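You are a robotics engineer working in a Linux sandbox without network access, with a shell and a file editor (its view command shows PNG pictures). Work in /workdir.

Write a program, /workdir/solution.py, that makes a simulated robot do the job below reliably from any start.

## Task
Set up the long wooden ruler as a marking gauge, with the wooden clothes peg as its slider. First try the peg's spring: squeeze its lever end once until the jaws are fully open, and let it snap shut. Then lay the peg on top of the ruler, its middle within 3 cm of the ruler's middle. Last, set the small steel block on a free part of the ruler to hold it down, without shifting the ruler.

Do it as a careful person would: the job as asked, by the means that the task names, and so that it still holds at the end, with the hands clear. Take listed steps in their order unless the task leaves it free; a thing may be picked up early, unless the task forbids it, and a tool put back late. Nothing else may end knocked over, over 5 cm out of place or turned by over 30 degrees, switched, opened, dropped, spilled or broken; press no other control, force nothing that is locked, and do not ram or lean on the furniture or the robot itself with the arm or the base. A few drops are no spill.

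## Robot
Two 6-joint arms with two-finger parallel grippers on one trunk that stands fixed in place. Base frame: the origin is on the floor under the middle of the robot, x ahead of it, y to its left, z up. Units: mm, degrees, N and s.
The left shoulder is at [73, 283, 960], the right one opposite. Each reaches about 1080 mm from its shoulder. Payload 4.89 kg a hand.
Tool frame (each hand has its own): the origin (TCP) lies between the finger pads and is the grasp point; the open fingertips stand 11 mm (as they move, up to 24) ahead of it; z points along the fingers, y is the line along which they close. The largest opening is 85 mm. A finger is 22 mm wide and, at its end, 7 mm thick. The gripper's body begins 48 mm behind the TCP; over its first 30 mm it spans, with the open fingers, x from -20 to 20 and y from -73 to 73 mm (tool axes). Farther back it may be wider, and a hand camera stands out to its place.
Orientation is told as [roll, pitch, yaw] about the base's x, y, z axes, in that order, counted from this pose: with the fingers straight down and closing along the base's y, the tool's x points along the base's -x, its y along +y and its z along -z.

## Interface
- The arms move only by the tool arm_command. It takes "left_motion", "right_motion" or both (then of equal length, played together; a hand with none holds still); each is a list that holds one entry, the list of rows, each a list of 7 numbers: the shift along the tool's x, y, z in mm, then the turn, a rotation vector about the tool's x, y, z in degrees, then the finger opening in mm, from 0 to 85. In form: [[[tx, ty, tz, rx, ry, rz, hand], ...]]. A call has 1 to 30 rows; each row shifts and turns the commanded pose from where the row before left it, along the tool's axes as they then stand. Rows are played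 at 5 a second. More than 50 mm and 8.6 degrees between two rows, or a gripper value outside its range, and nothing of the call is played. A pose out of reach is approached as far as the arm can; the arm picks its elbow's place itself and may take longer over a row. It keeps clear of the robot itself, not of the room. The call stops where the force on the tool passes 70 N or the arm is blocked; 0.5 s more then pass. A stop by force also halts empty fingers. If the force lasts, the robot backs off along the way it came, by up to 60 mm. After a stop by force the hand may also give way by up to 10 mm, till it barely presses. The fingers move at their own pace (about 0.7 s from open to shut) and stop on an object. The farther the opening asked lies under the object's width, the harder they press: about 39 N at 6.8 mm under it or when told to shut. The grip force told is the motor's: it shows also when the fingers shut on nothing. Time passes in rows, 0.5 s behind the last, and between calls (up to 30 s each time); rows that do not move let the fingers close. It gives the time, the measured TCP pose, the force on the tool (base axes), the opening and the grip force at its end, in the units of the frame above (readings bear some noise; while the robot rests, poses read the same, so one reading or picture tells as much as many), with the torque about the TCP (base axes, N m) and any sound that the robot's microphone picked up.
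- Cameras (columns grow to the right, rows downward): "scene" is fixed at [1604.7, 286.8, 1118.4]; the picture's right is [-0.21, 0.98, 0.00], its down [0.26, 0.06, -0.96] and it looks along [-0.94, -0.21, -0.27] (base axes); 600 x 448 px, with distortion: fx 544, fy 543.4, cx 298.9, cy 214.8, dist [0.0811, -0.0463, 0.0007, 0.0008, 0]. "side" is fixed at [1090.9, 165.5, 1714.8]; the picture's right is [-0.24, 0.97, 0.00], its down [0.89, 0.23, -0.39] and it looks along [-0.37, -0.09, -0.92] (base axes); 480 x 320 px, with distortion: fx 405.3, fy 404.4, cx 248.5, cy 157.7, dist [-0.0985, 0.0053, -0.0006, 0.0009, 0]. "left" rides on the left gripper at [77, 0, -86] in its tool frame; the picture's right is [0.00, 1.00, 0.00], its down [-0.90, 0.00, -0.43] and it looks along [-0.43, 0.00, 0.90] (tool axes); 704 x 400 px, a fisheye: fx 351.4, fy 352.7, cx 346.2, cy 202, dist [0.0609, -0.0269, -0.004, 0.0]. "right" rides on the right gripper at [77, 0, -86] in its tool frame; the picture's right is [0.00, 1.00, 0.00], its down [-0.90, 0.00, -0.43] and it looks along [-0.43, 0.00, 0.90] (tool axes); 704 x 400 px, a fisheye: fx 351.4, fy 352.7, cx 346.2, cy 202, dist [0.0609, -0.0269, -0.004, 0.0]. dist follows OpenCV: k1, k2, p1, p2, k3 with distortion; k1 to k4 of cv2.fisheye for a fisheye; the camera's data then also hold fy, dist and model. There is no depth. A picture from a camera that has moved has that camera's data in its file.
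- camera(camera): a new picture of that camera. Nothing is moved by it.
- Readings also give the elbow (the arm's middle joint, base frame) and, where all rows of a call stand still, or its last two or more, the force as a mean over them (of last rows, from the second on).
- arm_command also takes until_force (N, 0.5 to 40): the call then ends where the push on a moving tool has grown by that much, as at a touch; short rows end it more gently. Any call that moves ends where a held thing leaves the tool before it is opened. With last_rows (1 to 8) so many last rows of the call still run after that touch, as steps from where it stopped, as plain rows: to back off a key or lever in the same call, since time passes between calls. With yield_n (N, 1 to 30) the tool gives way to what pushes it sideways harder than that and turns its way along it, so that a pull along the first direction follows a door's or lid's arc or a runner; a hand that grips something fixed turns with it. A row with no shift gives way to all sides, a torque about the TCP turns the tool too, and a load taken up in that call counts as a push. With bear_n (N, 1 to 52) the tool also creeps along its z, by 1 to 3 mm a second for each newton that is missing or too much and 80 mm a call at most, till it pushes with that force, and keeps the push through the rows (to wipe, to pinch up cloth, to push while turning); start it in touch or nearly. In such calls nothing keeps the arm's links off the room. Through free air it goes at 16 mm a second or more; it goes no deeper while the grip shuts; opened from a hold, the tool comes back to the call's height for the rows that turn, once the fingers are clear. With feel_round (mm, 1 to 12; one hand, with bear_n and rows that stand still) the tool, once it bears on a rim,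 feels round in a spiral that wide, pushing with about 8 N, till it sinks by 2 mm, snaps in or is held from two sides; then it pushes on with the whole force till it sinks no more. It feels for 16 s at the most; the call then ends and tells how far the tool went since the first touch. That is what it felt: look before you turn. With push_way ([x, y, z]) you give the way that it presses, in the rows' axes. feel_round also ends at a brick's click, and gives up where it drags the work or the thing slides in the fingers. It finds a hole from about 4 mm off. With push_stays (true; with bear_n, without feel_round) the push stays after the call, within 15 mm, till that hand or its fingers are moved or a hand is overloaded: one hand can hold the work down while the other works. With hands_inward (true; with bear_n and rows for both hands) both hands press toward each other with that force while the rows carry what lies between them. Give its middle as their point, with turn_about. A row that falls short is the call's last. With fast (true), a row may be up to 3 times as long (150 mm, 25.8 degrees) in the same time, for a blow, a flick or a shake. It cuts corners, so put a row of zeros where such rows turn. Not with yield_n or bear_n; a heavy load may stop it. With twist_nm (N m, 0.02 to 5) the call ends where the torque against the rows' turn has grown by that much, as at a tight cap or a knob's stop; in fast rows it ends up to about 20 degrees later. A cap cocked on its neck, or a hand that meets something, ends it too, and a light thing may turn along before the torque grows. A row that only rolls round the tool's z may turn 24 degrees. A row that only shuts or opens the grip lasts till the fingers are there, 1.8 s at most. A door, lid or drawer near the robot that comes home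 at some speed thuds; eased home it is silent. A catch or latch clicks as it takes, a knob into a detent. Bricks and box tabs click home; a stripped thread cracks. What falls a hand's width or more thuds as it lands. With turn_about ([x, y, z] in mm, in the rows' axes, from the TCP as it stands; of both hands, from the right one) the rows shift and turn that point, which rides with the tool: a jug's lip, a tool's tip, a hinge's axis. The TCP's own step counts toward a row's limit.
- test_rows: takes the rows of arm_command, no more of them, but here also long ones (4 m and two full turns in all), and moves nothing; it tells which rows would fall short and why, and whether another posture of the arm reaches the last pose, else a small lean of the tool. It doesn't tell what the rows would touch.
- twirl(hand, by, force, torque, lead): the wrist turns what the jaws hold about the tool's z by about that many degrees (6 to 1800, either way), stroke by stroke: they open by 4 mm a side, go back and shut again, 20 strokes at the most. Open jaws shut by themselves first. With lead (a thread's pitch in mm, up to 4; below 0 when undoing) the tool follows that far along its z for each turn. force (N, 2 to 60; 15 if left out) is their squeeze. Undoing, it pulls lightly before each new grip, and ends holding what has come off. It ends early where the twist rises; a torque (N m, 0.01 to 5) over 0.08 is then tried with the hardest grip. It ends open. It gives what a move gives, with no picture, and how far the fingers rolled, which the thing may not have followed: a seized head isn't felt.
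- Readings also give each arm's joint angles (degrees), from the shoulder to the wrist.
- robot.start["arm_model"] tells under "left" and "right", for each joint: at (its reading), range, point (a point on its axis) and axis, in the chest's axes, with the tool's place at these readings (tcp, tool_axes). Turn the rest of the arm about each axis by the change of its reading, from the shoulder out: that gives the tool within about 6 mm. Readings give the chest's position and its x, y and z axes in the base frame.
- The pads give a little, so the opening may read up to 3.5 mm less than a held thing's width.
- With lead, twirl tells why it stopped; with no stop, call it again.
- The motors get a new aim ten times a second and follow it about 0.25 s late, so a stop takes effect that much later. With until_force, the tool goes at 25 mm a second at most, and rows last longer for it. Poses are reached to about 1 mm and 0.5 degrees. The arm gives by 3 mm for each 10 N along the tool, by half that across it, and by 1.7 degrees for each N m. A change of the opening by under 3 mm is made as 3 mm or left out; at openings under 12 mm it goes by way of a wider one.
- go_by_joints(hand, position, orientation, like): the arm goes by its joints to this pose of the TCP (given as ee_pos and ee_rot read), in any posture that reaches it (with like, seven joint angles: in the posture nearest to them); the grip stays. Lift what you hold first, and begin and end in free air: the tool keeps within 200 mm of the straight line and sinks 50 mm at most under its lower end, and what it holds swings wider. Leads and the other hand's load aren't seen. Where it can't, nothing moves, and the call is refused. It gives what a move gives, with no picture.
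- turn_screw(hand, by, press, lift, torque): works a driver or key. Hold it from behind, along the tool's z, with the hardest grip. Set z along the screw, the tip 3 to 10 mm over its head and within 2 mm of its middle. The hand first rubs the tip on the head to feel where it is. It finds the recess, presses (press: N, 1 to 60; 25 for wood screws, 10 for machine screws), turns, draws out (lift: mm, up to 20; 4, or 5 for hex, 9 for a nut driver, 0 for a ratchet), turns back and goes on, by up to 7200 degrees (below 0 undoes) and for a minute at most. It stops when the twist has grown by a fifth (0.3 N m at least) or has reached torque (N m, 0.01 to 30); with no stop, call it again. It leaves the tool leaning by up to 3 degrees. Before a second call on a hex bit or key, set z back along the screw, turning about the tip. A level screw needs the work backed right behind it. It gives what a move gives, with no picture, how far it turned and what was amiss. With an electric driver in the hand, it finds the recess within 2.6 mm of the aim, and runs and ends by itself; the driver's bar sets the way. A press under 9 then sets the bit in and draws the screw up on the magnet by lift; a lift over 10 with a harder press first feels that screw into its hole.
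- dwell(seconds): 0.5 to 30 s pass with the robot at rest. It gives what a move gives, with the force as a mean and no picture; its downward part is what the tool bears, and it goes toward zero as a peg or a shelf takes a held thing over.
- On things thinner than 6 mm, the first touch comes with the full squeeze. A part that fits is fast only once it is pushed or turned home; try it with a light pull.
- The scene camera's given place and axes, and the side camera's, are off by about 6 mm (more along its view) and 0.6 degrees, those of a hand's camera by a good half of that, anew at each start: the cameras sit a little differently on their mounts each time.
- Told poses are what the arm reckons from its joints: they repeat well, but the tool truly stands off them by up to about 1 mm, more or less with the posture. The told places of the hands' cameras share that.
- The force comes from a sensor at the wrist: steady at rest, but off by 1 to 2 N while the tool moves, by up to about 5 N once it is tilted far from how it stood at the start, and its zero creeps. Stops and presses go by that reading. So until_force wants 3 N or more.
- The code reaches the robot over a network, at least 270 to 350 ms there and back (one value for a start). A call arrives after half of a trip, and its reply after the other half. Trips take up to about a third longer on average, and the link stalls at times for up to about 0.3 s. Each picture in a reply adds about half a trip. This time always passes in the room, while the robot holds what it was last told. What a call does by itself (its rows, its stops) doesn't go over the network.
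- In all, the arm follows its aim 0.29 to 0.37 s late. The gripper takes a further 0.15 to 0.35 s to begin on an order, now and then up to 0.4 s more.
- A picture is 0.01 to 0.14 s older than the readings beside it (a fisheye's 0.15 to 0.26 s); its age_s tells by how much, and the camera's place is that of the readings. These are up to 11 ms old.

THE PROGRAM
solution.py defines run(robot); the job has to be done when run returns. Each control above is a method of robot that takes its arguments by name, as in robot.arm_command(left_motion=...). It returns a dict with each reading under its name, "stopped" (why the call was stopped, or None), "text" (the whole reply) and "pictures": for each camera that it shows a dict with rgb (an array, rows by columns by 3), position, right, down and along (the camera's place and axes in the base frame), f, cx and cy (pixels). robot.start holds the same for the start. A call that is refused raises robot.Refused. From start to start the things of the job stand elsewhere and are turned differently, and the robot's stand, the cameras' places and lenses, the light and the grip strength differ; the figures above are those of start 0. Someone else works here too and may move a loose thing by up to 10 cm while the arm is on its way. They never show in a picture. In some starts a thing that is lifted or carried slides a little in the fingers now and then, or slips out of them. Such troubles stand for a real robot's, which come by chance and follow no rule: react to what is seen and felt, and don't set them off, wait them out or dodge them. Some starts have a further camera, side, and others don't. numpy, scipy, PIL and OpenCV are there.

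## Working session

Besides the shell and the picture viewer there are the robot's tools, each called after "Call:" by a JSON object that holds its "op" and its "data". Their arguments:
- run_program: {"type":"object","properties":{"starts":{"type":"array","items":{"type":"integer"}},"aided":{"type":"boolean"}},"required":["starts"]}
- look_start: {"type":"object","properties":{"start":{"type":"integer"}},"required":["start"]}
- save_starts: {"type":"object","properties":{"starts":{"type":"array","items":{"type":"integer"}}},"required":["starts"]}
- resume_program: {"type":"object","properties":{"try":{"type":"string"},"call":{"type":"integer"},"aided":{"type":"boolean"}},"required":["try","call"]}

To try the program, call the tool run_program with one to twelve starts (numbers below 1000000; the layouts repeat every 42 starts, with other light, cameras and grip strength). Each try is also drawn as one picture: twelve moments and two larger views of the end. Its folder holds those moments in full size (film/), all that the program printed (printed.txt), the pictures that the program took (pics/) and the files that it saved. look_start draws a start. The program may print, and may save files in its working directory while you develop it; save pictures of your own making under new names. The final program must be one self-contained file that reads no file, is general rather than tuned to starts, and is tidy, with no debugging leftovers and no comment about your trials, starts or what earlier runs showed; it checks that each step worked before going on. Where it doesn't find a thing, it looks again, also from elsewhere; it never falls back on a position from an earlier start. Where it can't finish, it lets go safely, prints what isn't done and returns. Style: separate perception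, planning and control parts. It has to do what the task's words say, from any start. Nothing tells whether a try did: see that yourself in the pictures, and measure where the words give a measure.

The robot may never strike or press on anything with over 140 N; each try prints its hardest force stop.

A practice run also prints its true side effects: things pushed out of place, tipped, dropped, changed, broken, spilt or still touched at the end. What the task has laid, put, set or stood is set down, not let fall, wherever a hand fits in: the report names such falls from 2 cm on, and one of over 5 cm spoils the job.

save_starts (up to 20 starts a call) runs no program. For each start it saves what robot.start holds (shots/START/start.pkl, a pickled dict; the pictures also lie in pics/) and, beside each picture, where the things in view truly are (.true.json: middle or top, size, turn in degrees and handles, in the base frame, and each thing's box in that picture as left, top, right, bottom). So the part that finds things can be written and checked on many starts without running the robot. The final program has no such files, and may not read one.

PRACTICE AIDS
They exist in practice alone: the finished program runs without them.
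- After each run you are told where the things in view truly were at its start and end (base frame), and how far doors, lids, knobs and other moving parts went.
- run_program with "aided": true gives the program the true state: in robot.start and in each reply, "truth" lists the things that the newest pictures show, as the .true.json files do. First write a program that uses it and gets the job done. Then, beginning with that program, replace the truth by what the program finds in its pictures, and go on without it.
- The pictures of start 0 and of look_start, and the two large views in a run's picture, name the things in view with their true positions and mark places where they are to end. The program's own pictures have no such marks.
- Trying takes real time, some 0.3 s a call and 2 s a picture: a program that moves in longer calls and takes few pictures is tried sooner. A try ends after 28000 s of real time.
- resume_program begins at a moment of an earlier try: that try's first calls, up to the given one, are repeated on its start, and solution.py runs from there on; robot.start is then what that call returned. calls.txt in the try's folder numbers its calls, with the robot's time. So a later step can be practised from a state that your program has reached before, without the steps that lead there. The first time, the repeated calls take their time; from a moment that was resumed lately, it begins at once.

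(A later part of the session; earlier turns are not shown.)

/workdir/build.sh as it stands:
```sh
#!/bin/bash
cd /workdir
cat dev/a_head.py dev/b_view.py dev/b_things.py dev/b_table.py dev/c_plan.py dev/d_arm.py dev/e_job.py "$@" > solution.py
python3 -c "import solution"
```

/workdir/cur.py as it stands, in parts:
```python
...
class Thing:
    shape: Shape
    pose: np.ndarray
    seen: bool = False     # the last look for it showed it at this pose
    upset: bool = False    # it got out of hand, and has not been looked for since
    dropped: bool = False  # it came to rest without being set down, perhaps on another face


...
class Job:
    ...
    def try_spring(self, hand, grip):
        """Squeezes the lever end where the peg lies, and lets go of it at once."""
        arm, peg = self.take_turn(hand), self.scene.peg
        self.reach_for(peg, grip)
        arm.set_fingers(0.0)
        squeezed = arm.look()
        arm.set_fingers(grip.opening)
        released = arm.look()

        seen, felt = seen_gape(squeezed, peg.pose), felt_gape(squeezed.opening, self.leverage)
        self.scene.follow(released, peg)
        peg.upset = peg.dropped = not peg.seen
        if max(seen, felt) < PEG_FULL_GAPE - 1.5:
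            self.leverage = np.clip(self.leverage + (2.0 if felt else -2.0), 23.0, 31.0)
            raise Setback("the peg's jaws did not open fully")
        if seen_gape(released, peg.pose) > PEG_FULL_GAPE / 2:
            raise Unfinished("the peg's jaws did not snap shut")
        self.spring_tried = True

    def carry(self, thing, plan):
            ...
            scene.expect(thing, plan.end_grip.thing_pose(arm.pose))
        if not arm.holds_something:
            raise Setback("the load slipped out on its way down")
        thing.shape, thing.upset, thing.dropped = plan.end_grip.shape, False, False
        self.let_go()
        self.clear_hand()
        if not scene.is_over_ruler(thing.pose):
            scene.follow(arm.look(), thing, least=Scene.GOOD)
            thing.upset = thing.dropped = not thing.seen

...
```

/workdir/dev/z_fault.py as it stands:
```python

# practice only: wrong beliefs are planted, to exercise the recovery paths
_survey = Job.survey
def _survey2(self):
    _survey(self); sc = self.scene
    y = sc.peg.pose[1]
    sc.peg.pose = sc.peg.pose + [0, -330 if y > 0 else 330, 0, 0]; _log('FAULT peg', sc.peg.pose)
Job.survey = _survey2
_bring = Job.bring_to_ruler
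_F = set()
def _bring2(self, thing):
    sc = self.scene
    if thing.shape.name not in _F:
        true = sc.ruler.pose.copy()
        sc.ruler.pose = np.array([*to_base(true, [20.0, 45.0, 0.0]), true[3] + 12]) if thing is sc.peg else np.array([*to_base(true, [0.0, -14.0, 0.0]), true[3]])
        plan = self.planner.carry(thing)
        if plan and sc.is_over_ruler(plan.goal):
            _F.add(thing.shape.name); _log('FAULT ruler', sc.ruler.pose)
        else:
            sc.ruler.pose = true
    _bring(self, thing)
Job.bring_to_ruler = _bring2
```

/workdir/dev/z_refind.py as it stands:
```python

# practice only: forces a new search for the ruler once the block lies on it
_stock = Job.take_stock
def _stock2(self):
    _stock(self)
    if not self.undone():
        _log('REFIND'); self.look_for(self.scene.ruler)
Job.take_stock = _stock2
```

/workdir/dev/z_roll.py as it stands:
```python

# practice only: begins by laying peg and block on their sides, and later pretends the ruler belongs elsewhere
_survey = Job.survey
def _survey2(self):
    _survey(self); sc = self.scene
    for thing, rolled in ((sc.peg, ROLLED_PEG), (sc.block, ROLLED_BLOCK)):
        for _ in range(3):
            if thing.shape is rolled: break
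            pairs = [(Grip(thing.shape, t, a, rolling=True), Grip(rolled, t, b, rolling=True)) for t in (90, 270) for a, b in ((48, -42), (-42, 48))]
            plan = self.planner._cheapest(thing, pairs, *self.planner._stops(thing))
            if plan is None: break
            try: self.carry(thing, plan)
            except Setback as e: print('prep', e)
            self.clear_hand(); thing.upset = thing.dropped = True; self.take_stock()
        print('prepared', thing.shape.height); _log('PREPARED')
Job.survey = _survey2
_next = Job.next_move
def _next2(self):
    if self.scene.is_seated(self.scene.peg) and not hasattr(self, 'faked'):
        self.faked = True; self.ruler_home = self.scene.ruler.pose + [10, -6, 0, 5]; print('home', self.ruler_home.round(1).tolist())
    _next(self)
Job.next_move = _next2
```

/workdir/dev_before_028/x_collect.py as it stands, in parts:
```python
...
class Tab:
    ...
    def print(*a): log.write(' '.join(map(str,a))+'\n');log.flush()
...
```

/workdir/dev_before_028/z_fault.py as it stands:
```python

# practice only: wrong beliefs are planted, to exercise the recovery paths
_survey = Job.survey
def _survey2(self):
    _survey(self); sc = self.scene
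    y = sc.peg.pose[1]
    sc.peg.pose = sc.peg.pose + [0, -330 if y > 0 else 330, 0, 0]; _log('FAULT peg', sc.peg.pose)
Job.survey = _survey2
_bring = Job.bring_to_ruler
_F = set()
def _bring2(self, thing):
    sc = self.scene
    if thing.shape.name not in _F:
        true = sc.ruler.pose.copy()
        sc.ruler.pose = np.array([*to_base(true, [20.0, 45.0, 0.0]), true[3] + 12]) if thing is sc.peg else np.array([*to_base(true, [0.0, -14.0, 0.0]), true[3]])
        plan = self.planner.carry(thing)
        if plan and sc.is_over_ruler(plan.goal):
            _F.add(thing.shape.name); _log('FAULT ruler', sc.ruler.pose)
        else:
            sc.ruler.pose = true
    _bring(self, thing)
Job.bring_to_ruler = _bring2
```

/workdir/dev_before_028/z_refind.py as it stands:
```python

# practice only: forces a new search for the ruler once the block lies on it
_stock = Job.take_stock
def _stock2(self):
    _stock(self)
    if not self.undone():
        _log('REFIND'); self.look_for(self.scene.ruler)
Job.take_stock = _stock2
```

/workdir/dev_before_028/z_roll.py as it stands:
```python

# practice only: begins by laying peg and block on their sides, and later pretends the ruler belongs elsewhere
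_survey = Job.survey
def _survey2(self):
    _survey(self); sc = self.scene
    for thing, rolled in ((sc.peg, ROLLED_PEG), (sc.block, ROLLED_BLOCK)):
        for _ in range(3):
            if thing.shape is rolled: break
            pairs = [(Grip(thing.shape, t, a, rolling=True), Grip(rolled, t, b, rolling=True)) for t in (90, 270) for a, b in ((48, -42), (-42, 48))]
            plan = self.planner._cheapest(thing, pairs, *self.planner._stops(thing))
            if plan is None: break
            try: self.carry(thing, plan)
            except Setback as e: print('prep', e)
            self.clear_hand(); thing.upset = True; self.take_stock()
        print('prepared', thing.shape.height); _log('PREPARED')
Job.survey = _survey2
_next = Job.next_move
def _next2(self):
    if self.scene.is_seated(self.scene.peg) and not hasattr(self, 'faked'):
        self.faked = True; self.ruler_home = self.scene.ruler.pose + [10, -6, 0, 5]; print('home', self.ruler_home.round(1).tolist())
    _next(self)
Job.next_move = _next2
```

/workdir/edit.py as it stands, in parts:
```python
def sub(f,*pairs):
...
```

Call:
{"op": "run_program", "data": {"starts": [9045,9174,9346,9389,9475,9518,8572,8658,8830]}}

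```text
start 9045: the program ran to its end; ended at 299 s after 90 calls; force stops 0; side effects: none; picture: runs/028_start9045/film.png
truly, at the start (base frame, mm): clothes peg lever middle [944.0, -305.0, 764.0], turned to -0.0 degrees (shut 0.0, open 14.0); clothes peg middle [938.0, -301.0, 764.0], turned -90.0 degrees; ruler middle [814.0, 184.0, 761.0], turned -77.0 degrees; steel block middle [883.0, -99.0, 767.0], turned -75.0 degrees
truly, at the end (base frame, mm): clothes peg lever middle [819.0, 182.0, 767.0], turned to -0.0 degrees (shut 0.0, open 14.0); clothes peg middle [812.0, 184.0, 767.0], turned -77.0 degrees; ruler middle [814.0, 184.0, 761.0], turned -77.0 degrees; steel block middle [836.0, 99.0, 770.0], turned 14.0 degrees
truly, parts that move: clothes peg lever turns from 0 (shut) to 14 (open) degrees: -0 at the start, -0 to 14 on the way, -0 at the end; water mister trigger turns from 0 (shut) to 20 (open) degrees: -0 at the start, -0 to -0 on the way, -0 at the end; dial turns from 0 (shut) to 355 (open) degrees: 0 at the start, 0 to 0 on the way, 0 at the end
The marking gauge is set up.

start 9174: the program ran to its end; ended at 593 s after 183 calls; force stops 0; side effects: none; picture: runs/028_start9174/film.png
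truly, at the start (base frame, mm): clothes peg lever middle [894.0, -345.0, 764.0], turned to -0.0 degrees (shut 0.0, open 14.0); clothes peg middle [888.0, -341.0, 764.0], turned -90.0 degrees; ruler middle [919.0, 274.0, 761.0], turned 108.0 degrees; steel block middle [1059.0, -136.0, 767.0], turned -24.0 degrees
truly, at the end (base frame, mm): clothes peg lever middle [925.0, 273.0, 767.0], turned to -0.0 degrees (shut 0.0, open 14.0); clothes peg middle [918.0, 275.0, 767.0], turned -72.0 degrees; ruler middle [919.0, 274.0, 761.0], turned 108.0 degrees; steel block middle [947.0, 193.0, 770.0], turned 18.0 degrees
truly, parts that move: clothes peg lever turns from 0 (shut) to 14 (open) degrees: -0 at the start, -0 to 14.1 on the way, -0 at the end; water mister trigger turns from 0 (shut) to 20 (open) degrees: -0 at the start, -0 to -0 on the way, -0 at the end; dial turns from 0 (shut) to 355 (open) degrees: 0 at the start, 0 to 0 on the way, 0 at the end
Looking again, as the load slipped out.
Looking again, as the load slipped out.
Looking again, as the load slipped out.
The marking gauge is set up.

start 9346: the program ran to its end; ended at 427 s after 138 calls; force stops 0; side effects: none; picture: runs/028_start9346/film.png
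truly, at the start (base frame, mm): clothes peg lever middle [895.0, 14.0, 764.0], turned to -0.0 degrees (shut 0.0, open 14.0); clothes peg middle [889.0, 18.0, 764.0], turned -90.0 degrees; ruler middle [871.0, 370.0, 761.0], turned -103.0 degrees; steel block middle [852.0, -115.0, 767.0], turned -173.0 degrees
truly, at the end (base frame, mm): clothes peg lever middle [874.0, 367.0, 767.0], turned to -0.0 degrees (shut 0.0, open 14.0); clothes peg middle [869.0, 372.0, 767.0], turned -103.0 degrees; ruler middle [872.0, 371.0, 761.0], turned -103.0 degrees; steel block middle [853.0, 286.0, 770.0], turned 167.0 degrees
truly, parts that move: clothes peg lever turns from 0 (shut) to 14 (open) degrees: -0 at the start, -0 to 14 on the way, -0 at the end; water mister trigger turns from 0 (shut) to 20 (open) degrees: -0 at the start, -0 to -0 on the way, -0 at the end; dial turns from 0 (shut) to 355 (open) degrees: 0 at the start, 0 to 0 on the way, 0 at the end
Looking again, as the block is not where it was.
Looking again, as the load slipped out.
Looking again, as the load slipped out.
The marking gauge is set up.

start 9389: the program ran to its end; ended at 323 s after 100 calls; force stops 0; side effects: none; picture: runs/028_start9389/film.png
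truly, at the start (base frame, mm): clothes peg lever middle [812.0, -293.0, 764.0], turned to -0.0 degrees (shut 0.0, open 14.0); clothes peg middle [806.0, -289.0, 764.0], turned -90.0 degrees; ruler middle [710.0, 165.0, 761.0], turned -68.0 degrees; steel block middle [940.0, -130.0, 767.0], turned 173.0 degrees
truly, at the end (base frame, mm): clothes peg lever middle [709.0, 160.0, 767.0], turned to -0.0 degrees (shut 0.0, open 14.0); clothes peg middle [714.0, 166.0, 767.0], turned -68.0 degrees; ruler middle [709.0, 165.0, 761.0], turned -68.0 degrees; steel block middle [743.0, 81.0, 770.0], turned -158.0 degrees
truly, parts that move: clothes peg lever turns from 0 (shut) to 14 (open) degrees: -0 at the start, -0 to 14.1 on the way, -0 at the end; dial turns from 0 (shut) to 355 (open) degrees: 0 at the start, 0 to 0 on the way, 0 at the end; water mister trigger turns from 0 (shut) to 20 (open) degrees: -0 at the start, -0 to -0 on the way, -0 at the end
Looking again, as the load slipped out.
The marking gauge is set up.

start 9475: the program ran to its end; ended at 492 s after 152 calls; force stops 0; side effects: none; picture: runs/028_start9475/film.png
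truly, at the start (base frame, mm): clothes peg lever middle [843.0, -343.0, 764.0], turned to -0.0 degrees (shut 0.0, open 14.0); clothes peg middle [837.0, -339.0, 764.0], turned -90.0 degrees; ruler middle [817.0, 168.0, 761.0], turned -112.0 degrees; steel block middle [948.0, -58.0, 767.0], turned -50.0 degrees
truly, at the end (base frame, mm): clothes peg lever middle [813.0, 166.0, 767.0], turned to -0.0 degrees (shut 0.0, open 14.0); clothes peg middle [820.0, 167.0, 767.0], turned -112.0 degrees; ruler middle [817.0, 168.0, 761.0], turned -112.0 degrees; steel block middle [784.0, 85.0, 770.0], turned -22.0 degrees
truly, parts that move: clothes peg lever turns from 0 (shut) to 14 (open) degrees: -0 at the start, -0 to 14 on the way, -0 at the end; water mister trigger turns from 0 (shut) to 20 (open) degrees: -0 at the start, -0 to -0 on the way, -0 at the end
Looking again, as the load slipped out.
Looking again, as the load slipped out.
Looking again, as the peg is not where it was.
The marking gauge is set up.

start 9518: the program ran to its end; ended at 463 s after 142 calls; force stops 0; side effects: none; picture: runs/028_start9518/film.png
truly, at the start (base frame, mm): clothes peg lever middle [911.0, 102.0, 764.0], turned to -0.0 degrees (shut 0.0, open 14.0); clothes peg middle [905.0, 106.0, 764.0], turned -90.0 degrees; ruler middle [818.0, 403.0, 761.0], turned 85.0 degrees; steel block middle [835.0, 90.0, 767.0], turned 37.0 degrees
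truly, at the end (base frame, mm): clothes peg lever middle [820.0, 402.0, 767.0], turned to -0.0 degrees (shut 0.0, open 14.0); clothes peg middle [815.0, 406.0, 767.0], turned -96.0 degrees; ruler middle [819.0, 407.0, 761.0], turned 84.0 degrees; steel block middle [809.0, 318.0, 770.0], turned -6.0 degrees
truly, parts that move: clothes peg lever turns from 0 (shut) to 14 (open) degrees: -0 at the start, -0 to 14.1 on the way, -0 at the end; dial turns from 0 (shut) to 355 (open) degrees: 0 at the start, 0 to 0 on the way, 0 at the end; water mister trigger turns from 0 (shut) to 20 (open) degrees: -0 at the start, -0 to -0 on the way, -0 at the end
Looking again, as the peg is not where it was.
Looking again, as the load slipped out.
The marking gauge is set up.

start 8572: the program ran to its end; ended at 297 s after 90 calls; force stops 0; side effects: none; picture: runs/028_start8572/film.png
truly, at the start (base frame, mm): clothes peg lever middle [683.0, -130.0, 764.0], turned to -0.0 degrees (shut 0.0, open 14.0); clothes peg middle [677.0, -126.0, 764.0], turned -90.0 degrees; ruler middle [716.0, 234.0, 761.0], turned -110.0 degrees; steel block middle [854.0, -3.0, 767.0], turned -13.0 degrees; rudder middle [1005.0, 197.0, 761.0], turned -88.0 degrees; paste glass middle [1007.0, 299.0, 788.0], turned -90.0 degrees; tissue square middle [1011.0, 189.0, 761.0], its own corners [[974.0, 232.0, 760.0], [975.0, 147.0, 760.0], [1049.0, 150.0, 760.0], [1046.0, 227.0, 760.0]], 100% lying open
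truly, at the end (base frame, mm): clothes peg lever middle [718.0, 231.0, 767.0], turned to -0.0 degrees (shut 0.0, open 14.0); clothes peg middle [714.0, 237.0, 767.0], turned -110.0 degrees; ruler middle [716.0, 234.0, 761.0], turned -110.0 degrees; steel block middle [747.0, 319.0, 770.0], turned -21.0 degrees
truly, parts that move: clothes peg lever turns from 0 (shut) to 14 (open) degrees: -0 at the start, -0 to 14 on the way, -0 at the end; water mister trigger turns from 0 (shut) to 20 (open) degrees: -0 at the start, -0 to -0 on the way, -0 at the end
Looking again, as the peg is not where it was.
The marking gauge is set up.

start 8658: the program ran to its end; ended at 447 s after 141 calls; force stops 0; side effects: none; picture: runs/028_start8658/film.png
truly, at the start (base frame, mm): clothes peg lever middle [943.0, -368.0, 764.0], turned to -0.0 degrees (shut 0.0, open 14.0); clothes peg middle [937.0, -364.0, 764.0], turned -90.0 degrees; ruler middle [877.0, 256.0, 761.0], turned -157.0 degrees; steel block middle [1050.0, -191.0, 767.0], turned -122.0 degrees
truly, at the end (base frame, mm): clothes peg lever middle [879.0, 259.0, 767.0], turned to -0.0 degrees (shut 0.0, open 14.0); clothes peg middle [878.0, 252.0, 767.0], turned 23.0 degrees; ruler middle [877.0, 256.0, 761.0], turned -157.0 degrees; steel block middle [958.0, 289.0, 770.0], turned -67.0 degrees
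truly, parts that move: clothes peg lever turns from 0 (shut) to 14 (open) degrees: -0 at the start, -0 to 14.1 on the way, -0 at the end; water mister trigger turns from 0 (shut) to 20 (open) degrees: -0 at the start, -0 to -0 on the way, -0 at the end; dial turns from 0 (shut) to 355 (open) degrees: 0 at the start, 0 to 0 on the way, 0 at the end
Looking again, as the load slipped out.
The marking gauge is set up.

start 8830: the program ran to its end; ended at 350 s after 112 calls; force stops 0; side effects: none; picture: runs/028_start8830/film.png
truly, at the start (base frame, mm): clothes peg lever middle [770.0, -61.0, 764.0], turned to -0.0 degrees (shut 0.0, open 14.0); clothes peg middle [764.0, -57.0, 764.0], turned -90.0 degrees; ruler middle [842.0, 435.0, 761.0], turned 96.0 degrees; steel block middle [1044.0, -50.0, 767.0], turned 15.0 degrees; paste glass middle [1057.0, 399.0, 788.0], turned -90.0 degrees; rudder middle [1055.0, 297.0, 761.0], turned -88.0 degrees
truly, at the end (base frame, mm): clothes peg lever middle [846.0, 431.0, 767.0], turned to -0.0 degrees (shut 0.0, open 14.0); clothes peg middle [840.0, 434.0, 767.0], turned -84.0 degrees; ruler middle [842.0, 435.0, 761.0], turned 96.0 degrees; steel block middle [852.0, 346.0, 770.0], turned 6.0 degrees
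truly, parts that move: clothes peg lever turns from 0 (shut) to 14 (open) degrees: -0 at the start, -0 to 14 on the way, -0 at the end; water mister trigger turns from 0 (shut) to 20 (open) degrees: -0 at the start, -0 to -0 on the way, -0 at the end; dial turns from 0 (shut) to 355 (open) degrees: 0 at the start, 0 to 0 on the way, 0 at the end
Looking again, as the load slipped out.
The marking gauge is set up.
```

```bash
cd /workdir && for s in 9045 9174 9389 9475 9518 8572; do echo == $s; grep -E "CARRY|fit|left the tool" runs/028_start$s/log.txt | sed -E 's/stopped in row.*/SLIP/; s/ +/ /g' | awk '/fit/{printf "%s%s:%s ",substr($2,1,1),$3,$NF;next} /CARRY/{printf "\n%s %s %s %s %s %s %s %s | ",$2,$3,$4,$5,$6,$7,$(NF-1),$NF;next} {printf "SLIP@%s%s%s ",$4,$5,$6}'; echo; done; grep -E "^look" runs/028_start9045/log.txt | awk '{printf "%s:%s ",$2,$3}'
```

```text
== 9045
r3.0:0.83 p9.0:0.57 b15.0:1.17 p9.0:0.77 
right peg 9.0 [270, -15, 0, 30.0 True | 
right block 15.0 [270, -6, 0, 18.0 True | 
== 9174
r3.0:0.65 p9.0:0.66 b15.0:0.66 
right peg 9.0 [180, 0, 0, 18.0 False | SLIP@[885.2,-278.9,802.9, p9.0:0.76 p12.0:0.4 
right peg 9.0 [180, 0, 0, 18.0 False | 
left peg 9.0 [180, 0, 0, 18.0 True | 
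right block 15.0 [90, 36, -10, 18.0 False | SLIP@[991.6,-59.7,807.4, b15.0:0.53 b25.0:0.46 b15.0:0.6 b25.0:0.35 
right block 15.0 [90, 39, -5, 18.0 False | 
left block 15.0 [180, 0, 0, 18.0 True | SLIP@[878.9,82.7,804.4, b15.0:1.27 b25.0:0.42 
left block 15.0 [180, 0, 0, 18.0 True | 
== 9389
r3.0:0.66 p9.0:0.68 b15.0:1.2 
right peg 9.0 [180, 0, 0, 18.0 True | SLIP@[723.2,123.0,803.9, p9.0:0.68 p12.0:0.45 
left peg 9.0 [180, 0, 0, 18.0 True | 
right block 15.0 [0, -6, 0, 18.0 True | 
== 9475
r3.0:0.78 p9.0:0.64 b15.0:0.77 
right peg 9.0 [180, 12, 0, 18.0 True | SLIP@[832.8,-223.7,805.0, p9.0:0.74 p12.0:0.43 
right peg 9.0 [180, 12, 0, 18.0 True | SLIP@[829.2,-168.2,805.7, p9.0:0.39 p12.0:0.69 
right peg 12.0 [270, -42, 0.0, 18.0 False | 
left peg 9.0 [0, 0, 0, 18.0 True | p9.0:0.75 
left peg 9.0 [0, 0, 0, 18.0 True | 
right block 15.0 [0, -12, 0, 18.0 True | 
== 9518
r3.0:0.79 p9.0:0.52 b15.0:1.2 p9.0:0.55 p9.0:0.6 p9.0:0.68 
left peg 9.0 [180, 0, 0, 30.0 False | 
left peg 9.0 [180, 0, 0, 18.0 True | p9.0:0.7 
left block 15.0 [180, 0, 0, 18.0 True | SLIP@[810.6,314.2,805.2, p9.0:0.69 b15.0:1.16 b25.0:0.4 
left block 15.0 [0, 0, 0, 18.0 True | p9.0:0.69 
== 8572
r3.0:0.81 p9.0:0.73 b15.0:1.2 p9.0:0.72 
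left peg 9.0 [180, 0, 0, 18.0 True | 
left block 15.0 [180, 0, 0, 27.0 True | 
0:5.4 1:9.4 2:18.7 3:38.6 4:42.5 5:51.8 6:92.7 7:103.5 8:109.6 9:123.3 10:127.8 11:135.3 12:142.4 13:144.7 14:163.1 15:175.8 16:179.6 17:189.1 18:205.4 19:226.2 20:241.4 21:244.4 22:253.0 23:270.1 24:290.5 
```

```bash
cd /workdir && export OMP_NUM_THREADS=1 && ./build.sh dev/z_log.py dev/z_fault.py dev/z_refind.py
```

```text
(no output)
```

Call:
{"op": "run_program", "data": {"starts": [9174,105,116], "aided": true}}

```text
start 9174: the program ran to its end; ended at 678 s after 210 calls; force stops 0; side effects: none; picture: runs/029_start9174/film.png
truly, at the start (base frame, mm): clothes peg lever middle [894.0, -345.0, 764.0], turned to -0.0 degrees (shut 0.0, open 14.0); clothes peg middle [888.0, -341.0, 764.0], turned -90.0 degrees; ruler middle [919.0, 274.0, 761.0], turned 108.0 degrees; steel block middle [1059.0, -136.0, 767.0], turned -24.0 degrees
truly, at the end (base frame, mm): clothes peg lever middle [924.0, 274.0, 767.0], turned to -0.0 degrees (shut 0.0, open 14.0); clothes peg middle [917.0, 276.0, 767.0], turned -72.0 degrees; ruler middle [919.0, 274.0, 761.0], turned 108.0 degrees; steel block middle [947.0, 194.0, 770.0], turned 18.0 degrees
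truly, parts that move: clothes peg lever turns from 0 (shut) to 14 (open) degrees: -0 at the start, -0 to 14.1 on the way, -0 at the end; water mister trigger turns from 0 (shut) to 20 (open) degrees: -0 at the start, -0 to -0 on the way, -0 at the end; dial turns from 0 (shut) to 355 (open) degrees: 0 at the start, 0 to 0 on the way, 0 at the end
Looking again, as the peg is not where it was.
Taking the peg back, as the ruler is not where it was.
Looking again, as the load slipped out.
Taking the block back, as the ruler is not where it was.
The marking gauge is set up.

start 105: the program ran to its end; ended at 639 s after 206 calls; force stops 0; side effects: none; picture: runs/029_start105/film.png
truly, at the start (base frame, mm): clothes peg lever middle [1019.0, -225.0, 764.0], turned to -0.0 degrees (shut 0.0, open 14.0); clothes peg middle [1013.0, -221.0, 764.0], turned -90.0 degrees; ruler middle [841.0, 369.0, 761.0], turned 45.0 degrees; steel block middle [1022.0, -87.0, 767.0], turned -49.0 degrees
truly, at the end (base frame, mm): clothes peg lever middle [854.0, 356.0, 767.0], turned to -0.0 degrees (shut 0.0, open 14.0); clothes peg middle [847.0, 358.0, 767.0], turned 46.0 degrees; ruler middle [851.0, 358.0, 761.0], turned 45.0 degrees; steel block middle [787.0, 291.0, 770.0], turned -45.0 degrees
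truly, parts that move: clothes peg lever turns from 0 (shut) to 14 (open) degrees: -0 at the start, -0 to 14 on the way, -0 at the end; water mister trigger turns from 0 (shut) to 20 (open) degrees: -0 at the start, -0 to -0 on the way, -0 at the end; dial turns from 0 (shut) to 355 (open) degrees: 0 at the start, 0 to 0 on the way, 0 at the end
Looking again, as the peg is not where it was.
Looking again, as the load slipped out.
Taking the peg back, as the ruler is not where it was.
Taking the block back, as the ruler is not where it was.
Sliding the ruler back to its place.
The marking gauge is set up.

start 116: the program ran to its end; ended at 554 s after 173 calls; force stops 0; side effects: none; picture: runs/029_start116/film.png
truly, at the start (base frame, mm): clothes peg lever middle [781.0, -305.0, 764.0], turned to -0.0 degrees (shut 0.0, open 14.0); clothes peg middle [775.0, -301.0, 764.0], turned -90.0 degrees; ruler middle [795.0, 114.0, 761.0], turned 84.0 degrees; steel block middle [1012.0, 137.0, 767.0], turned 72.0 degrees
truly, at the end (base frame, mm): clothes peg lever middle [799.0, 111.0, 767.0], turned to -0.0 degrees (shut 0.0, open 14.0); clothes peg middle [793.0, 115.0, 767.0], turned -96.0 degrees; ruler middle [795.0, 114.0, 761.0], turned 84.0 degrees; steel block middle [806.0, 203.0, 770.0], turned -6.0 degrees
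truly, parts that move: clothes peg lever turns from 0 (shut) to 14 (open) degrees: -0 at the start, -0 to 14 on the way, -0 at the end; water mister trigger turns from 0 (shut) to 20 (open) degrees: -0 at the start, -0 to -0 on the way, -0 at the end
Looking again, as the peg is not where it was.
Taking the peg back, as the ruler is not where it was.
Taking the block back, as the ruler is not where it was.
The marking gauge is set up.
```

```bash
cd /workdir && export OMP_NUM_THREADS=1 && cat > brief.sh <<'E'
for f in runs/$1_*/log.txt; do echo == $f; grep -E "CARRY|fit|left the tool|FAULT|REFIND|PREP" $f | sed -E 's/stopped in row.*/SLIP/; s/ +/ /g' | awk '/fit/{printf "%s%s:%s ",substr($2,1,1),$3,$NF;next} /CARRY/{printf "\n%s %s %s %s %s %s %s %s | ",$2,$3,$4,$5,$6,$7,$(NF-1),$NF;next} /SLIP/{printf "SLIP@%s%s%s ",$4,$5,$6;next} {printf "%s-%s ",$1,$2}'; echo; done
E
bash brief.sh 029; ./build.sh dev/z_log.py dev/z_roll.py
```

```text
== runs/029_start105/log.txt
r3.0:0.79 p9.0:0.64 b15.0:0.95 FAULT-peg 
left peg 9.0 [90, 27, 0, 45.0 False | p9.0:0.26 p9.0:0.3 p9.0:0.35 p9.0:0.28 p9.0:0.25 p9.0:0.72 
right peg 9.0 [270, -18, 0, 30.0 False | p9.0:0.73 p12.0:0.43 
left peg 9.0 [180, 0, 0, 18.0 True | FAULT-ruler 
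left peg 9.0 [180, 0, 0, 18.0 True | 
left peg 9.0 [180, 0, 0, 18.0 True | 
right block 15.0 [0, -30, 0, 18.0 True | FAULT-ruler 
right block 15.0 [0, -30, 0, 18.0 True | b15.0:0.61 b25.0:0.33 b15.0:0.78 b25.0:0.35 
right block 15.0 [0, -30, 0, 18.0 True | REFIND- r3.0:0.71 
== runs/029_start116/log.txt
r3.0:0.78 p9.0:0.7 b15.0:0.74 FAULT-peg p9.0:0.33 p9.0:0.33 p9.0:0.3 p9.0:0.3 p9.0:0.72 p9.0:0.73 
right peg 9.0 [180, 0, 0, 18.0 True | FAULT-ruler 
right peg 9.0 [180, 0, 0, 18.0 True | 
right peg 9.0 [180, 0, 0, 18.0 True | 
left block 15.0 [180, -21, 0, 18.0 True | FAULT-ruler 
left block 15.0 [180, -21, 0, 18.0 True | 
left block 15.0 [0, 21, 0, 18.0 True | REFIND- r3.0:0.71 
== runs/029_start9174/log.txt
r3.0:0.65 p9.0:0.66 b15.0:0.64 FAULT-peg p9.0:0.26 p9.0:0.72 
right peg 9.0 [180, 0, 0, 18.0 False | 
right peg 9.0 [180, 0, 0, 18.0 False | 
left peg 9.0 [180, 0, 0, 18.0 True | FAULT-ruler 
left peg 9.0 [180, 0, 0, 18.0 True | 
left peg 9.0 [180, 0, 0, 18.0 True | 
right block 15.0 [90, 36, -10, 18.0 False | 
right block 15.0 [90, 36, -10, 18.0 False | b15.0:0.47 b25.0:0.39 b15.0:0.45 b25.0:0.3 b15.0:0.57 b25.0:0.36 b15.0:0.59 b25.0:0.34 
right block 15.0 [90, 36, 0, 18.0 False | 
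right block 15.0 [90, 36, 0, 18.0 False | 
left block 15.0 [180, 0, 0, 27.0 True | FAULT-ruler 
left block 15.0 [180, 0, 0, 27.0 True | 
left block 15.0 [180, 0, 0, 18.0 True | REFIND- r3.0:0.69 
```

Call:
{"op": "run_program", "data": {"starts": [9088,9002,8916], "aided": true}}

```text
start 9088: the program ran to its end; ended at 616 s after 199 calls; force stops 0; side effects: none; picture: runs/030_start9088/film.png
truly, at the start (base frame, mm): clothes peg lever middle [958.0, -217.0, 764.0], turned to -0.0 degrees (shut 0.0, open 14.0); clothes peg middle [952.0, -213.0, 764.0], turned -90.0 degrees; ruler middle [839.0, -57.0, 761.0], turned -173.0 degrees; steel block middle [833.0, -136.0, 767.0], turned -146.0 degrees
truly, at the end (base frame, mm): clothes peg lever middle [845.0, -66.0, 767.0], turned to -0.0 degrees (shut 0.0, open 14.0); clothes peg middle [848.0, -59.0, 767.0], turned -168.0 degrees; ruler middle [849.0, -62.0, 761.0], turned -168.0 degrees; steel block middle [936.0, -44.0, 770.0], turned -78.0 degrees
truly, parts that move: clothes peg lever turns from 0 (shut) to 14 (open) degrees: -0 at the start, -0 to 14.1 on the way, -0 at the end; water mister trigger turns from 0 (shut) to 20 (open) degrees: -0 at the start, -0 to -0 on the way, -0 at the end; dial turns from 0 (shut) to 355 (open) degrees: 0 at the start, 0 to 0 on the way, 0 at the end
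prepared 12.0
prepared 25.0
Looking again, as the load slipped out.
home [849.2, -63.1, 760.1, 11.8]
Sliding the ruler back to its place.
The marking gauge is set up.

start 9002: the program ran to its end; ended at 627 s after 207 calls; force stops 0; side effects: none; picture: runs/030_start9002/film.png
truly, at the start (base frame, mm): clothes peg lever middle [693.0, -54.0, 764.0], turned to -0.0 degrees (shut 0.0, open 14.0); clothes peg middle [687.0, -50.0, 764.0], turned -90.0 degrees; ruler middle [869.0, 35.0, 761.0], turned 66.0 degrees; steel block middle [903.0, -163.0, 767.0], turned -30.0 degrees; wing frame middle [1030.0, -270.0, 762.0], turned -86.0 degrees; wing tissue middle [1020.0, -475.0, 760.0], its own corners [[988.0, -385.0, 760.0], [978.0, -560.0, 760.0], [1052.0, -564.0, 760.0], [1062.0, -389.0, 760.0]], 100% lying open
truly, at the end (base frame, mm): clothes peg lever middle [875.0, 26.0, 767.0], turned to -0.0 degrees (shut 0.0, open 14.0); clothes peg middle [882.0, 28.0, 767.0], turned -109.0 degrees; ruler middle [880.0, 29.0, 761.0], turned 71.0 degrees; steel block middle [851.0, -57.0, 770.0], turned -20.0 degrees
truly, parts that move: clothes peg lever turns from 0 (shut) to 14 (open) degrees: -0 at the start, -0 to 14.1 on the way, -0 at the end; water mister trigger turns from 0 (shut) to 20 (open) degrees: -0 at the start, -0 to -0 on the way, -0 at the end
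prepared 12.0
prepared 25.0
home [878.8, 28.2, 759.1, 70.9]
Sliding the ruler back to its place.
The marking gauge is set up.

start 8916: the program ran to its end; ended at 604 s after 212 calls; force stops 0; side effects: none; picture: runs/030_start8916/film.png
truly, at the start (base frame, mm): clothes peg lever middle [887.0, -190.0, 764.0], turned to -0.0 degrees (shut 0.0, open 14.0); clothes peg middle [881.0, -186.0, 764.0], turned -90.0 degrees; ruler middle [790.0, 347.0, 761.0], turned 51.0 degrees; steel block middle [829.0, 155.0, 767.0], turned -122.0 degrees; wing tissue middle [1020.0, -375.0, 760.0], its own corners [[988.0, -285.0, 760.0], [978.0, -460.0, 760.0], [1052.0, -464.0, 760.0], [1062.0, -289.0, 760.0]], 100% lying open; wing frame middle [1030.0, -170.0, 762.0], turned -86.0 degrees
truly, at the end (base frame, mm): clothes peg lever middle [796.0, 339.0, 767.0], turned to -0.0 degrees (shut 0.0, open 14.0); clothes peg middle [803.0, 339.0, 767.0], turned -124.0 degrees; ruler middle [800.0, 341.0, 761.0], turned 56.0 degrees; steel block middle [750.0, 266.0, 770.0], turned -34.0 degrees
truly, parts that move: clothes peg lever turns from 0 (shut) to 14 (open) degrees: -0 at the start, -0 to 14.1 on the way, -0 at the end; water mister trigger turns from 0 (shut) to 20 (open) degrees: -0 at the start, -0 to -0 on the way, -0 at the end; dial turns from 0 (shut) to 355 (open) degrees: 0 at the start, 0 to 0 on the way, 0 at the end
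prepared 12.0
prepared 25.0
Looking again, as the peg is not where it was.
home [799.7, 340.1, 759.4, 55.8]
Sliding the ruler back to its place.
The marking gauge is set up.
```

```bash
cd /workdir && bash brief.sh 030; ./build.sh
```

```text
== runs/030_start8916/log.txt
r3.0:0.74 p9.0:0.7 b15.0:1.18 p9.0:0.46 p12.0:0.71 PREPARED- b15.0:0.52 b25.0:0.84 PREPARED- 
left peg 12.0 [270, 48, 0.0, 18.0 False | p9.0:0.44 p12.0:0.71 
left peg 12.0 [270, 48, 0.0, 18.0 False | 
left peg 9.0 [180, 0, 0, 18.0 True | p9.0:0.76 
left peg 9.0 [180, 0, 0, 18.0 True | 
left block 25.0 [270, -42, 0.0, 18.0 False | 
left block 15.0 [180, 0, 0, 18.0 True | 
== runs/030_start9002/log.txt
r3.0:0.79 p9.0:0.7 b15.0:1.14 p9.0:0.47 p12.0:0.67 PREPARED- b15.0:0.49 b25.0:0.86 PREPARED- 
left peg 12.0 [270, 48, 0.0, 18.0 False | p9.0:0.43 p12.0:0.72 
left peg 12.0 [270, 48, 0.0, 18.0 False | 
left peg 9.0 [180, 0, 0, 18.0 True | 
right block 25.0 [270, 48, 0.0, 18.0 False | 
right block 15.0 [0, 0, 0, 18.0 True | 
== runs/030_start9088/log.txt
r3.0:0.71 p9.0:0.69 b15.0:1.17 p9.0:0.4 p12.0:0.7 PREPARED- b15.0:0.57 b25.0:0.85 PREPARED- 
right peg 12.0 [270, 48, 0.0, 18.0 False | 
right peg 9.0 [0, 0, 0, 18.0 True | p9.0:0.71 p12.0:0.35 
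right peg 9.0 [0, 0, 0, 18.0 True | 
left block 25.0 [270, 48, 0.0, 18.0 False | 
right block 15.0 [180, -9, 0, 27.0 True | 
```

```bash
cd /workdir && export OMP_NUM_THREADS=1 && python3 - <<'E'
from edit import sub
sub('dev/e_job.py',
 ("        peg.upset = peg.dropped = not peg.seen\n","        peg.dropped = not peg.seen\n"),
 ("            thing.upset = thing.dropped = not thing.seen","            thing.dropped = not thing.seen"))
sub('dev/b_table.py',
 ("# it came to rest without being set down, perhaps on another face","# it may have fallen to where it lies, and onto another face"))
E
./build.sh && cp solution.py cur.py && cp solution.py final_candidate.py && md5sum solution.py && awk 'length>100' solution.py | wc -l; grep -nE "open\(|pickle|_log|truth" solution.py; python3 -m pyflakes solution.py 2>&1 | head -3; python3 -c "print([8400+43*i for i in range(27,42)])"
```

```text
abf9b1c472cbf5e7e49953b964cb2437  solution.py
0
python3.13: No module named pyflakes
[9561, 9604, 9647, 9690, 9733, 9776, 9819, 9862, 9905, 9948, 9991, 10034, 10077, 10120, 10163]
```

Call:
{"op": "run_program", "data": {"starts": [9561,9604,9647,9690,9733,9776,9819,9862,9905,9948,9991,10034]}}

```text
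start 9561: the program ran to its end; ended at 410 s after 129 calls; force stops 0; side effects: none; picture: runs/031_start9561/film.png
truly, at the start (base frame, mm): clothes peg lever middle [887.0, -91.0, 764.0], turned to -0.0 degrees (shut 0.0, open 14.0); clothes peg middle [881.0, -87.0, 764.0], turned -90.0 degrees; ruler middle [785.0, 327.0, 761.0], turned 70.0 degrees; steel block middle [678.0, 65.0, 767.0], turned -125.0 degrees; paste glass middle [1007.0, 299.0, 788.0], turned -90.0 degrees
truly, at the end (base frame, mm): clothes peg lever middle [787.0, 320.0, 767.0], turned to -0.0 degrees (shut 0.0, open 14.0); clothes peg middle [782.0, 326.0, 767.0], turned -110.0 degrees; ruler middle [785.0, 327.0, 761.0], turned 70.0 degrees; steel block middle [755.0, 241.0, 770.0], turned -20.0 degrees
truly, parts that move: clothes peg lever turns from 0 (shut) to 14 (open) degrees: -0 at the start, -0 to 14 on the way, -0 at the end; water mister trigger turns from 0 (shut) to 20 (open) degrees: -0 at the start, -0 to -0 on the way, -0 at the end
Looking again, as the peg is not where it was.
Looking again, as the load slipped out.
The marking gauge is set up.

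start 9604: the program ran to its end; ended at 276 s after 86 calls; force stops 0; side effects: none; picture: runs/031_start9604/film.png
truly, at the start (base frame, mm): clothes peg lever middle [749.0, 97.0, 764.0], turned to -0.0 degrees (shut 0.0, open 14.0); clothes peg middle [743.0, 101.0, 764.0], turned -90.0 degrees; ruler middle [768.0, 349.0, 761.0], turned -106.0 degrees; steel block middle [933.0, -84.0, 767.0], turned 84.0 degrees; paste glass middle [1007.0, 349.0, 788.0], turned -90.0 degrees; rudder middle [1005.0, 247.0, 761.0], turned -88.0 degrees
truly, at the end (base frame, mm): clothes peg lever middle [771.0, 345.0, 767.0], turned to -0.0 degrees (shut 0.0, open 14.0); clothes peg middle [766.0, 350.0, 767.0], turned -106.0 degrees; ruler middle [768.0, 349.0, 761.0], turned -106.0 degrees; steel block middle [743.0, 265.0, 770.0], turned 164.0 degrees
truly, parts that move: clothes peg lever turns from 0 (shut) to 14 (open) degrees: -0 at the start, -0 to 14 on the way, -0 at the end; dial turns from 0 (shut) to 355 (open) degrees: 0 at the start, 0 to 0 on the way, 0 at the end; water mister trigger turns from 0 (shut) to 20 (open) degrees: -0 at the start, -0 to -0 on the way, -0 at the end
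Looking again, as the peg is not where it was.
The marking gauge is set up.

start 9647: the program ran to its end; ended at 435 s after 135 calls; force stops 0; side effects: none; picture: runs/031_start9647/film.png
truly, at the start (base frame, mm): clothes peg lever middle [972.0, -112.0, 764.0], turned to -0.0 degrees (shut 0.0, open 14.0); clothes peg middle [966.0, -108.0, 764.0], turned -90.0 degrees; ruler middle [744.0, 67.0, 761.0], turned 82.0 degrees; steel block middle [911.0, 62.0, 767.0], turned 0.0 degrees
truly, at the end (base frame, mm): clothes peg lever middle [748.0, 61.0, 767.0], turned to -0.0 degrees (shut 0.0, open 14.0); clothes peg middle [742.0, 66.0, 767.0], turned -98.0 degrees; ruler middle [744.0, 67.0, 761.0], turned 82.0 degrees; steel block middle [757.0, 154.0, 770.0], turned -8.0 degrees
truly, parts that move: clothes peg lever turns from 0 (shut) to 14 (open) degrees: -0 at the start, -0 to 14.1 on the way, -0 at the end; water mister trigger turns from 0 (shut) to 20 (open) degrees: -0 at the start, -0 to -0 on the way, -0 at the end
Looking again, as the load slipped out.
Looking again, as the load slipped out.
The marking gauge is set up.

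start 9690: the program ran to its end; ended at 283 s after 84 calls; force stops 0; side effects: none; picture: runs/031_start9690/film.png
truly, at the start (base frame, mm): clothes peg lever middle [818.0, 15.0, 764.0], turned to -0.0 degrees (shut 0.0, open 14.0); clothes peg middle [812.0, 19.0, 764.0], turned -90.0 degrees; ruler middle [769.0, 283.0, 761.0], turned 121.0 degrees; steel block middle [925.0, -72.0, 767.0], turned 149.0 degrees; paste glass middle [1057.0, 349.0, 788.0], turned -90.0 degrees; paste brush middle [1083.0, 470.0, 799.0], turned -101.0 degrees
truly, at the end (base frame, mm): clothes peg lever middle [774.0, 282.0, 767.0], turned to -0.0 degrees (shut 0.0, open 14.0); clothes peg middle [766.0, 281.0, 767.0], turned -59.0 degrees; ruler middle [769.0, 283.0, 761.0], turned 121.0 degrees; steel block middle [815.0, 208.0, 770.0], turned -150.0 degrees
truly, parts that move: clothes peg lever turns from 0 (shut) to 14 (open) degrees: -0 at the start, -0 to 14 on the way, -0 at the end; water mister trigger turns from 0 (shut) to 20 (open) degrees: -0 at the start, -0 to -0 on the way, -0 at the end
Looking again, as the peg is not where it was.
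The marking gauge is set up.

start 9733: the program ran to its end; ended at 322 s after 105 calls; force stops 0; side effects: none; picture: runs/031_start9733/film.png
truly, at the start (base frame, mm): clothes peg lever middle [774.0, 126.0, 764.0], turned to -0.0 degrees (shut 0.0, open 14.0); clothes peg middle [768.0, 130.0, 764.0], turned -90.0 degrees; ruler middle [834.0, 394.0, 761.0], turned -53.0 degrees; steel block middle [962.0, -108.0, 767.0], turned 49.0 degrees
truly, at the end (base frame, mm): clothes peg lever middle [839.0, 393.0, 767.0], turned to -0.0 degrees (shut 0.0, open 14.0); clothes peg middle [832.0, 393.0, 767.0], turned -53.0 degrees; ruler middle [834.0, 394.0, 761.0], turned -53.0 degrees; steel block middle [889.0, 323.0, 770.0], turned 37.0 degrees
truly, parts that move: clothes peg lever turns from 0 (shut) to 14 (open) degrees: -0 at the start, -0 to 14.1 on the way, -0 at the end; water mister trigger turns from 0 (shut) to 20 (open) degrees: -0 at the start, -0 to -0 on the way, -0 at the end
Looking again, as the peg is not where it was.
The marking gauge is set up.

start 9776: the program ran to its end; ended at 322 s after 96 calls; force stops 0; side effects: none; picture: runs/031_start9776/film.png
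truly, at the start (base frame, mm): clothes peg lever middle [781.0, -305.0, 764.0], turned to -0.0 degrees (shut 0.0, open 14.0); clothes peg middle [775.0, -301.0, 764.0], turned -90.0 degrees; ruler middle [795.0, 114.0, 761.0], turned 84.0 degrees; steel block middle [1012.0, 137.0, 767.0], turned 72.0 degrees
truly, at the end (base frame, mm): clothes peg lever middle [799.0, 112.0, 767.0], turned to -0.0 degrees (shut 0.0, open 14.0); clothes peg middle [793.0, 116.0, 767.0], turned -96.0 degrees; ruler middle [795.0, 114.0, 761.0], turned 84.0 degrees; steel block middle [805.0, 205.0, 770.0], turned -6.0 degrees
truly, parts that move: clothes peg lever turns from 0 (shut) to 14 (open) degrees: -0 at the start, -0 to 14 on the way, -0 at the end; water mister trigger turns from 0 (shut) to 20 (open) degrees: -0 at the start, -0 to -0 on the way, -0 at the end
Looking again, as the peg is not where it was.
The marking gauge is set up.

start 9819: the program ran to its end; ended at 386 s after 122 calls; force stops 0; side effects: none; picture: runs/031_start9819/film.png
truly, at the start (base frame, mm): clothes peg lever middle [935.0, -24.0, 764.0], turned to -0.0 degrees (shut 0.0, open 14.0); clothes peg middle [929.0, -20.0, 764.0], turned -90.0 degrees; ruler middle [877.0, 307.0, 761.0], turned -67.0 degrees; steel block middle [781.0, 8.0, 767.0], turned -126.0 degrees
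truly, at the end (base frame, mm): clothes peg lever middle [882.0, 305.0, 767.0], turned to -0.0 degrees (shut 0.0, open 14.0); clothes peg middle [875.0, 306.0, 767.0], turned -67.0 degrees; ruler middle [877.0, 307.0, 761.0], turned -67.0 degrees; steel block middle [912.0, 225.0, 770.0], turned -157.0 degrees
truly, parts that move: clothes peg lever turns from 0 (shut) to 14 (open) degrees: -0 at the start, -0 to 14.1 on the way, -0 at the end; water mister trigger turns from 0 (shut) to 20 (open) degrees: -0 at the start, -0 to -0 on the way, -0 at the end
Looking again, as the peg is not where it was.
The marking gauge is set up.

start 9862: the program ran to its end; ended at 254 s after 78 calls; force stops 0; side effects: none; picture: runs/031_start9862/film.png
truly, at the start (base frame, mm): clothes peg lever middle [711.0, 100.0, 764.0], turned to -0.0 degrees (shut 0.0, open 14.0); clothes peg middle [705.0, 104.0, 764.0], turned -90.0 degrees; ruler middle [827.0, 154.0, 761.0], turned -64.0 degrees; steel block middle [881.0, -133.0, 767.0], turned -122.0 degrees
truly, at the end (base frame, mm): clothes peg lever middle [831.0, 153.0, 767.0], turned to -0.0 degrees (shut 0.0, open 14.0); clothes peg middle [824.0, 153.0, 767.0], turned -64.0 degrees; ruler middle [827.0, 154.0, 761.0], turned -64.0 degrees; steel block middle [866.0, 75.0, 770.0], turned -154.0 degrees
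truly, parts that move: clothes peg lever turns from 0 (shut) to 14 (open) degrees: -0 at the start, -0 to 14 on the way, -0 at the end; dial turns from 0 (shut) to 355 (open) degrees: 0 at the start, 0 to 0 on the way, 0 at the end; water mister trigger turns from 0 (shut) to 20 (open) degrees: -0 at the start, -0 to -0 on the way, -0 at the end
The marking gauge is set up.

start 9905: the program ran to its end; ended at 379 s after 119 calls; force stops 0; side effects: none; picture: runs/031_start9905/film.png
truly, at the start (base frame, mm): clothes peg lever middle [904.0, -104.0, 764.0], turned to -0.0 degrees (shut 0.0, open 14.0); clothes peg middle [898.0, -100.0, 764.0], turned -90.0 degrees; ruler middle [808.0, 200.0, 761.0], turned -96.0 degrees; steel block middle [802.0, -111.0, 767.0], turned 41.0 degrees; rudder middle [1055.0, 297.0, 761.0], turned -88.0 degrees; tissue square middle [1061.0, 289.0, 761.0], its own corners [[1024.0, 332.0, 760.0], [1025.0, 247.0, 760.0], [1099.0, 250.0, 760.0], [1096.0, 327.0, 760.0]], 100% lying open; paste glass middle [1057.0, 399.0, 788.0], turned -90.0 degrees
truly, at the end (base frame, mm): clothes peg lever middle [812.0, 202.0, 767.0], turned to -0.0 degrees (shut 0.0, open 14.0); clothes peg middle [806.0, 200.0, 767.0], turned 84.0 degrees; ruler middle [808.0, 200.0, 761.0], turned -96.0 degrees; steel block middle [801.0, 111.0, 770.0], turned -6.0 degrees
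truly, parts that move: clothes peg lever turns from 0 (shut) to 14 (open) degrees: -0 at the start, -0 to 14 on the way, -0 at the end; dial turns from 0 (shut) to 355 (open) degrees: 0 at the start, 0 to 0 on the way, 0 at the end; water mister trigger turns from 0 (shut) to 20 (open) degrees: -0 at the start, -0 to -0 on the way, -0 at the end
Looking again, as the load slipped out.
The marking gauge is set up.

start 9948: the program ran to its end; ended at 296 s after 89 calls; force stops 0; side effects: none; picture: runs/031_start9948/film.png
truly, at the start (base frame, mm): clothes peg lever middle [729.0, -248.0, 764.0], turned to -0.0 degrees (shut 0.0, open 14.0); clothes peg middle [723.0, -244.0, 764.0], turned -90.0 degrees; ruler middle [955.0, 188.0, 761.0], turned -97.0 degrees; steel block middle [891.0, -85.0, 767.0], turned 3.0 degrees
truly, at the end (base frame, mm): clothes peg lever middle [958.0, 185.0, 767.0], turned to -0.0 degrees (shut 0.0, open 14.0); clothes peg middle [952.0, 189.0, 767.0], turned -96.0 degrees; ruler middle [955.0, 188.0, 761.0], turned -97.0 degrees; steel block middle [945.0, 101.0, 770.0], turned -7.0 degrees
truly, parts that move: clothes peg lever turns from 0 (shut) to 14 (open) degrees: -0 at the start, -0 to 14.1 on the way, -0 at the end; water mister trigger turns from 0 (shut) to 20 (open) degrees: -0 at the start, -0 to -0 on the way, -0 at the end
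Looking again, as the peg is not where it was.
The marking gauge is set up.

start 9991: the program ran to its end; ended at 321 s after 95 calls; force stops 0; side effects: none; picture: runs/031_start9991/film.png
truly, at the start (base frame, mm): clothes peg lever middle [985.0, -95.0, 764.0], turned to -0.0 degrees (shut 0.0, open 14.0); clothes peg middle [979.0, -91.0, 764.0], turned -90.0 degrees; ruler middle [925.0, 269.0, 761.0], turned 50.0 degrees; steel block middle [956.0, 17.0, 767.0], turned -147.0 degrees
truly, at the end (base frame, mm): clothes peg lever middle [925.0, 263.0, 767.0], turned to -0.0 degrees (shut 0.0, open 14.0); clothes peg middle [922.0, 270.0, 767.0], turned -130.0 degrees; ruler middle [925.0, 269.0, 761.0], turned 50.0 degrees; steel block middle [866.0, 198.0, 770.0], turned 140.0 degrees
truly, parts that move: clothes peg lever turns from 0 (shut) to 14 (open) degrees: -0 at the start, -0 to 14 on the way, -0 at the end; water mister trigger turns from 0 (shut) to 20 (open) degrees: -0 at the start, -0 to -0 on the way, -0 at the end
The marking gauge is set up.

start 10034: the program ran to its end; ended at 279 s after 79 calls; force stops 0; side effects: none; picture: runs/031_start10034/film.png
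truly, at the start (base frame, mm): clothes peg lever middle [786.0, -203.0, 764.0], turned to -0.0 degrees (shut 0.0, open 14.0); clothes peg middle [780.0, -199.0, 764.0], turned -90.0 degrees; ruler middle [688.0, 59.0, 761.0], turned -87.0 degrees; steel block middle [756.0, 129.0, 767.0], turned -58.0 degrees
truly, at the end (base frame, mm): clothes peg lever middle [693.0, 56.0, 767.0], turned to -0.0 degrees (shut 0.0, open 14.0); clothes peg middle [686.0, 60.0, 767.0], turned -87.0 degrees; ruler middle [688.0, 59.0, 761.0], turned -87.0 degrees; steel block middle [693.0, -29.0, 770.0], turned 3.0 degrees
truly, parts that move: clothes peg lever turns from 0 (shut) to 14 (open) degrees: -0 at the start, -0 to 14 on the way, -0 at the end; dial turns from 0 (shut) to 355 (open) degrees: 0 at the start, 0 to 0 on the way, 0 at the end; water mister trigger turns from 0 (shut) to 20 (open) degrees: -0 at the start, -0 to -0 on the way, -0 at the end
The marking gauge is set up.
```

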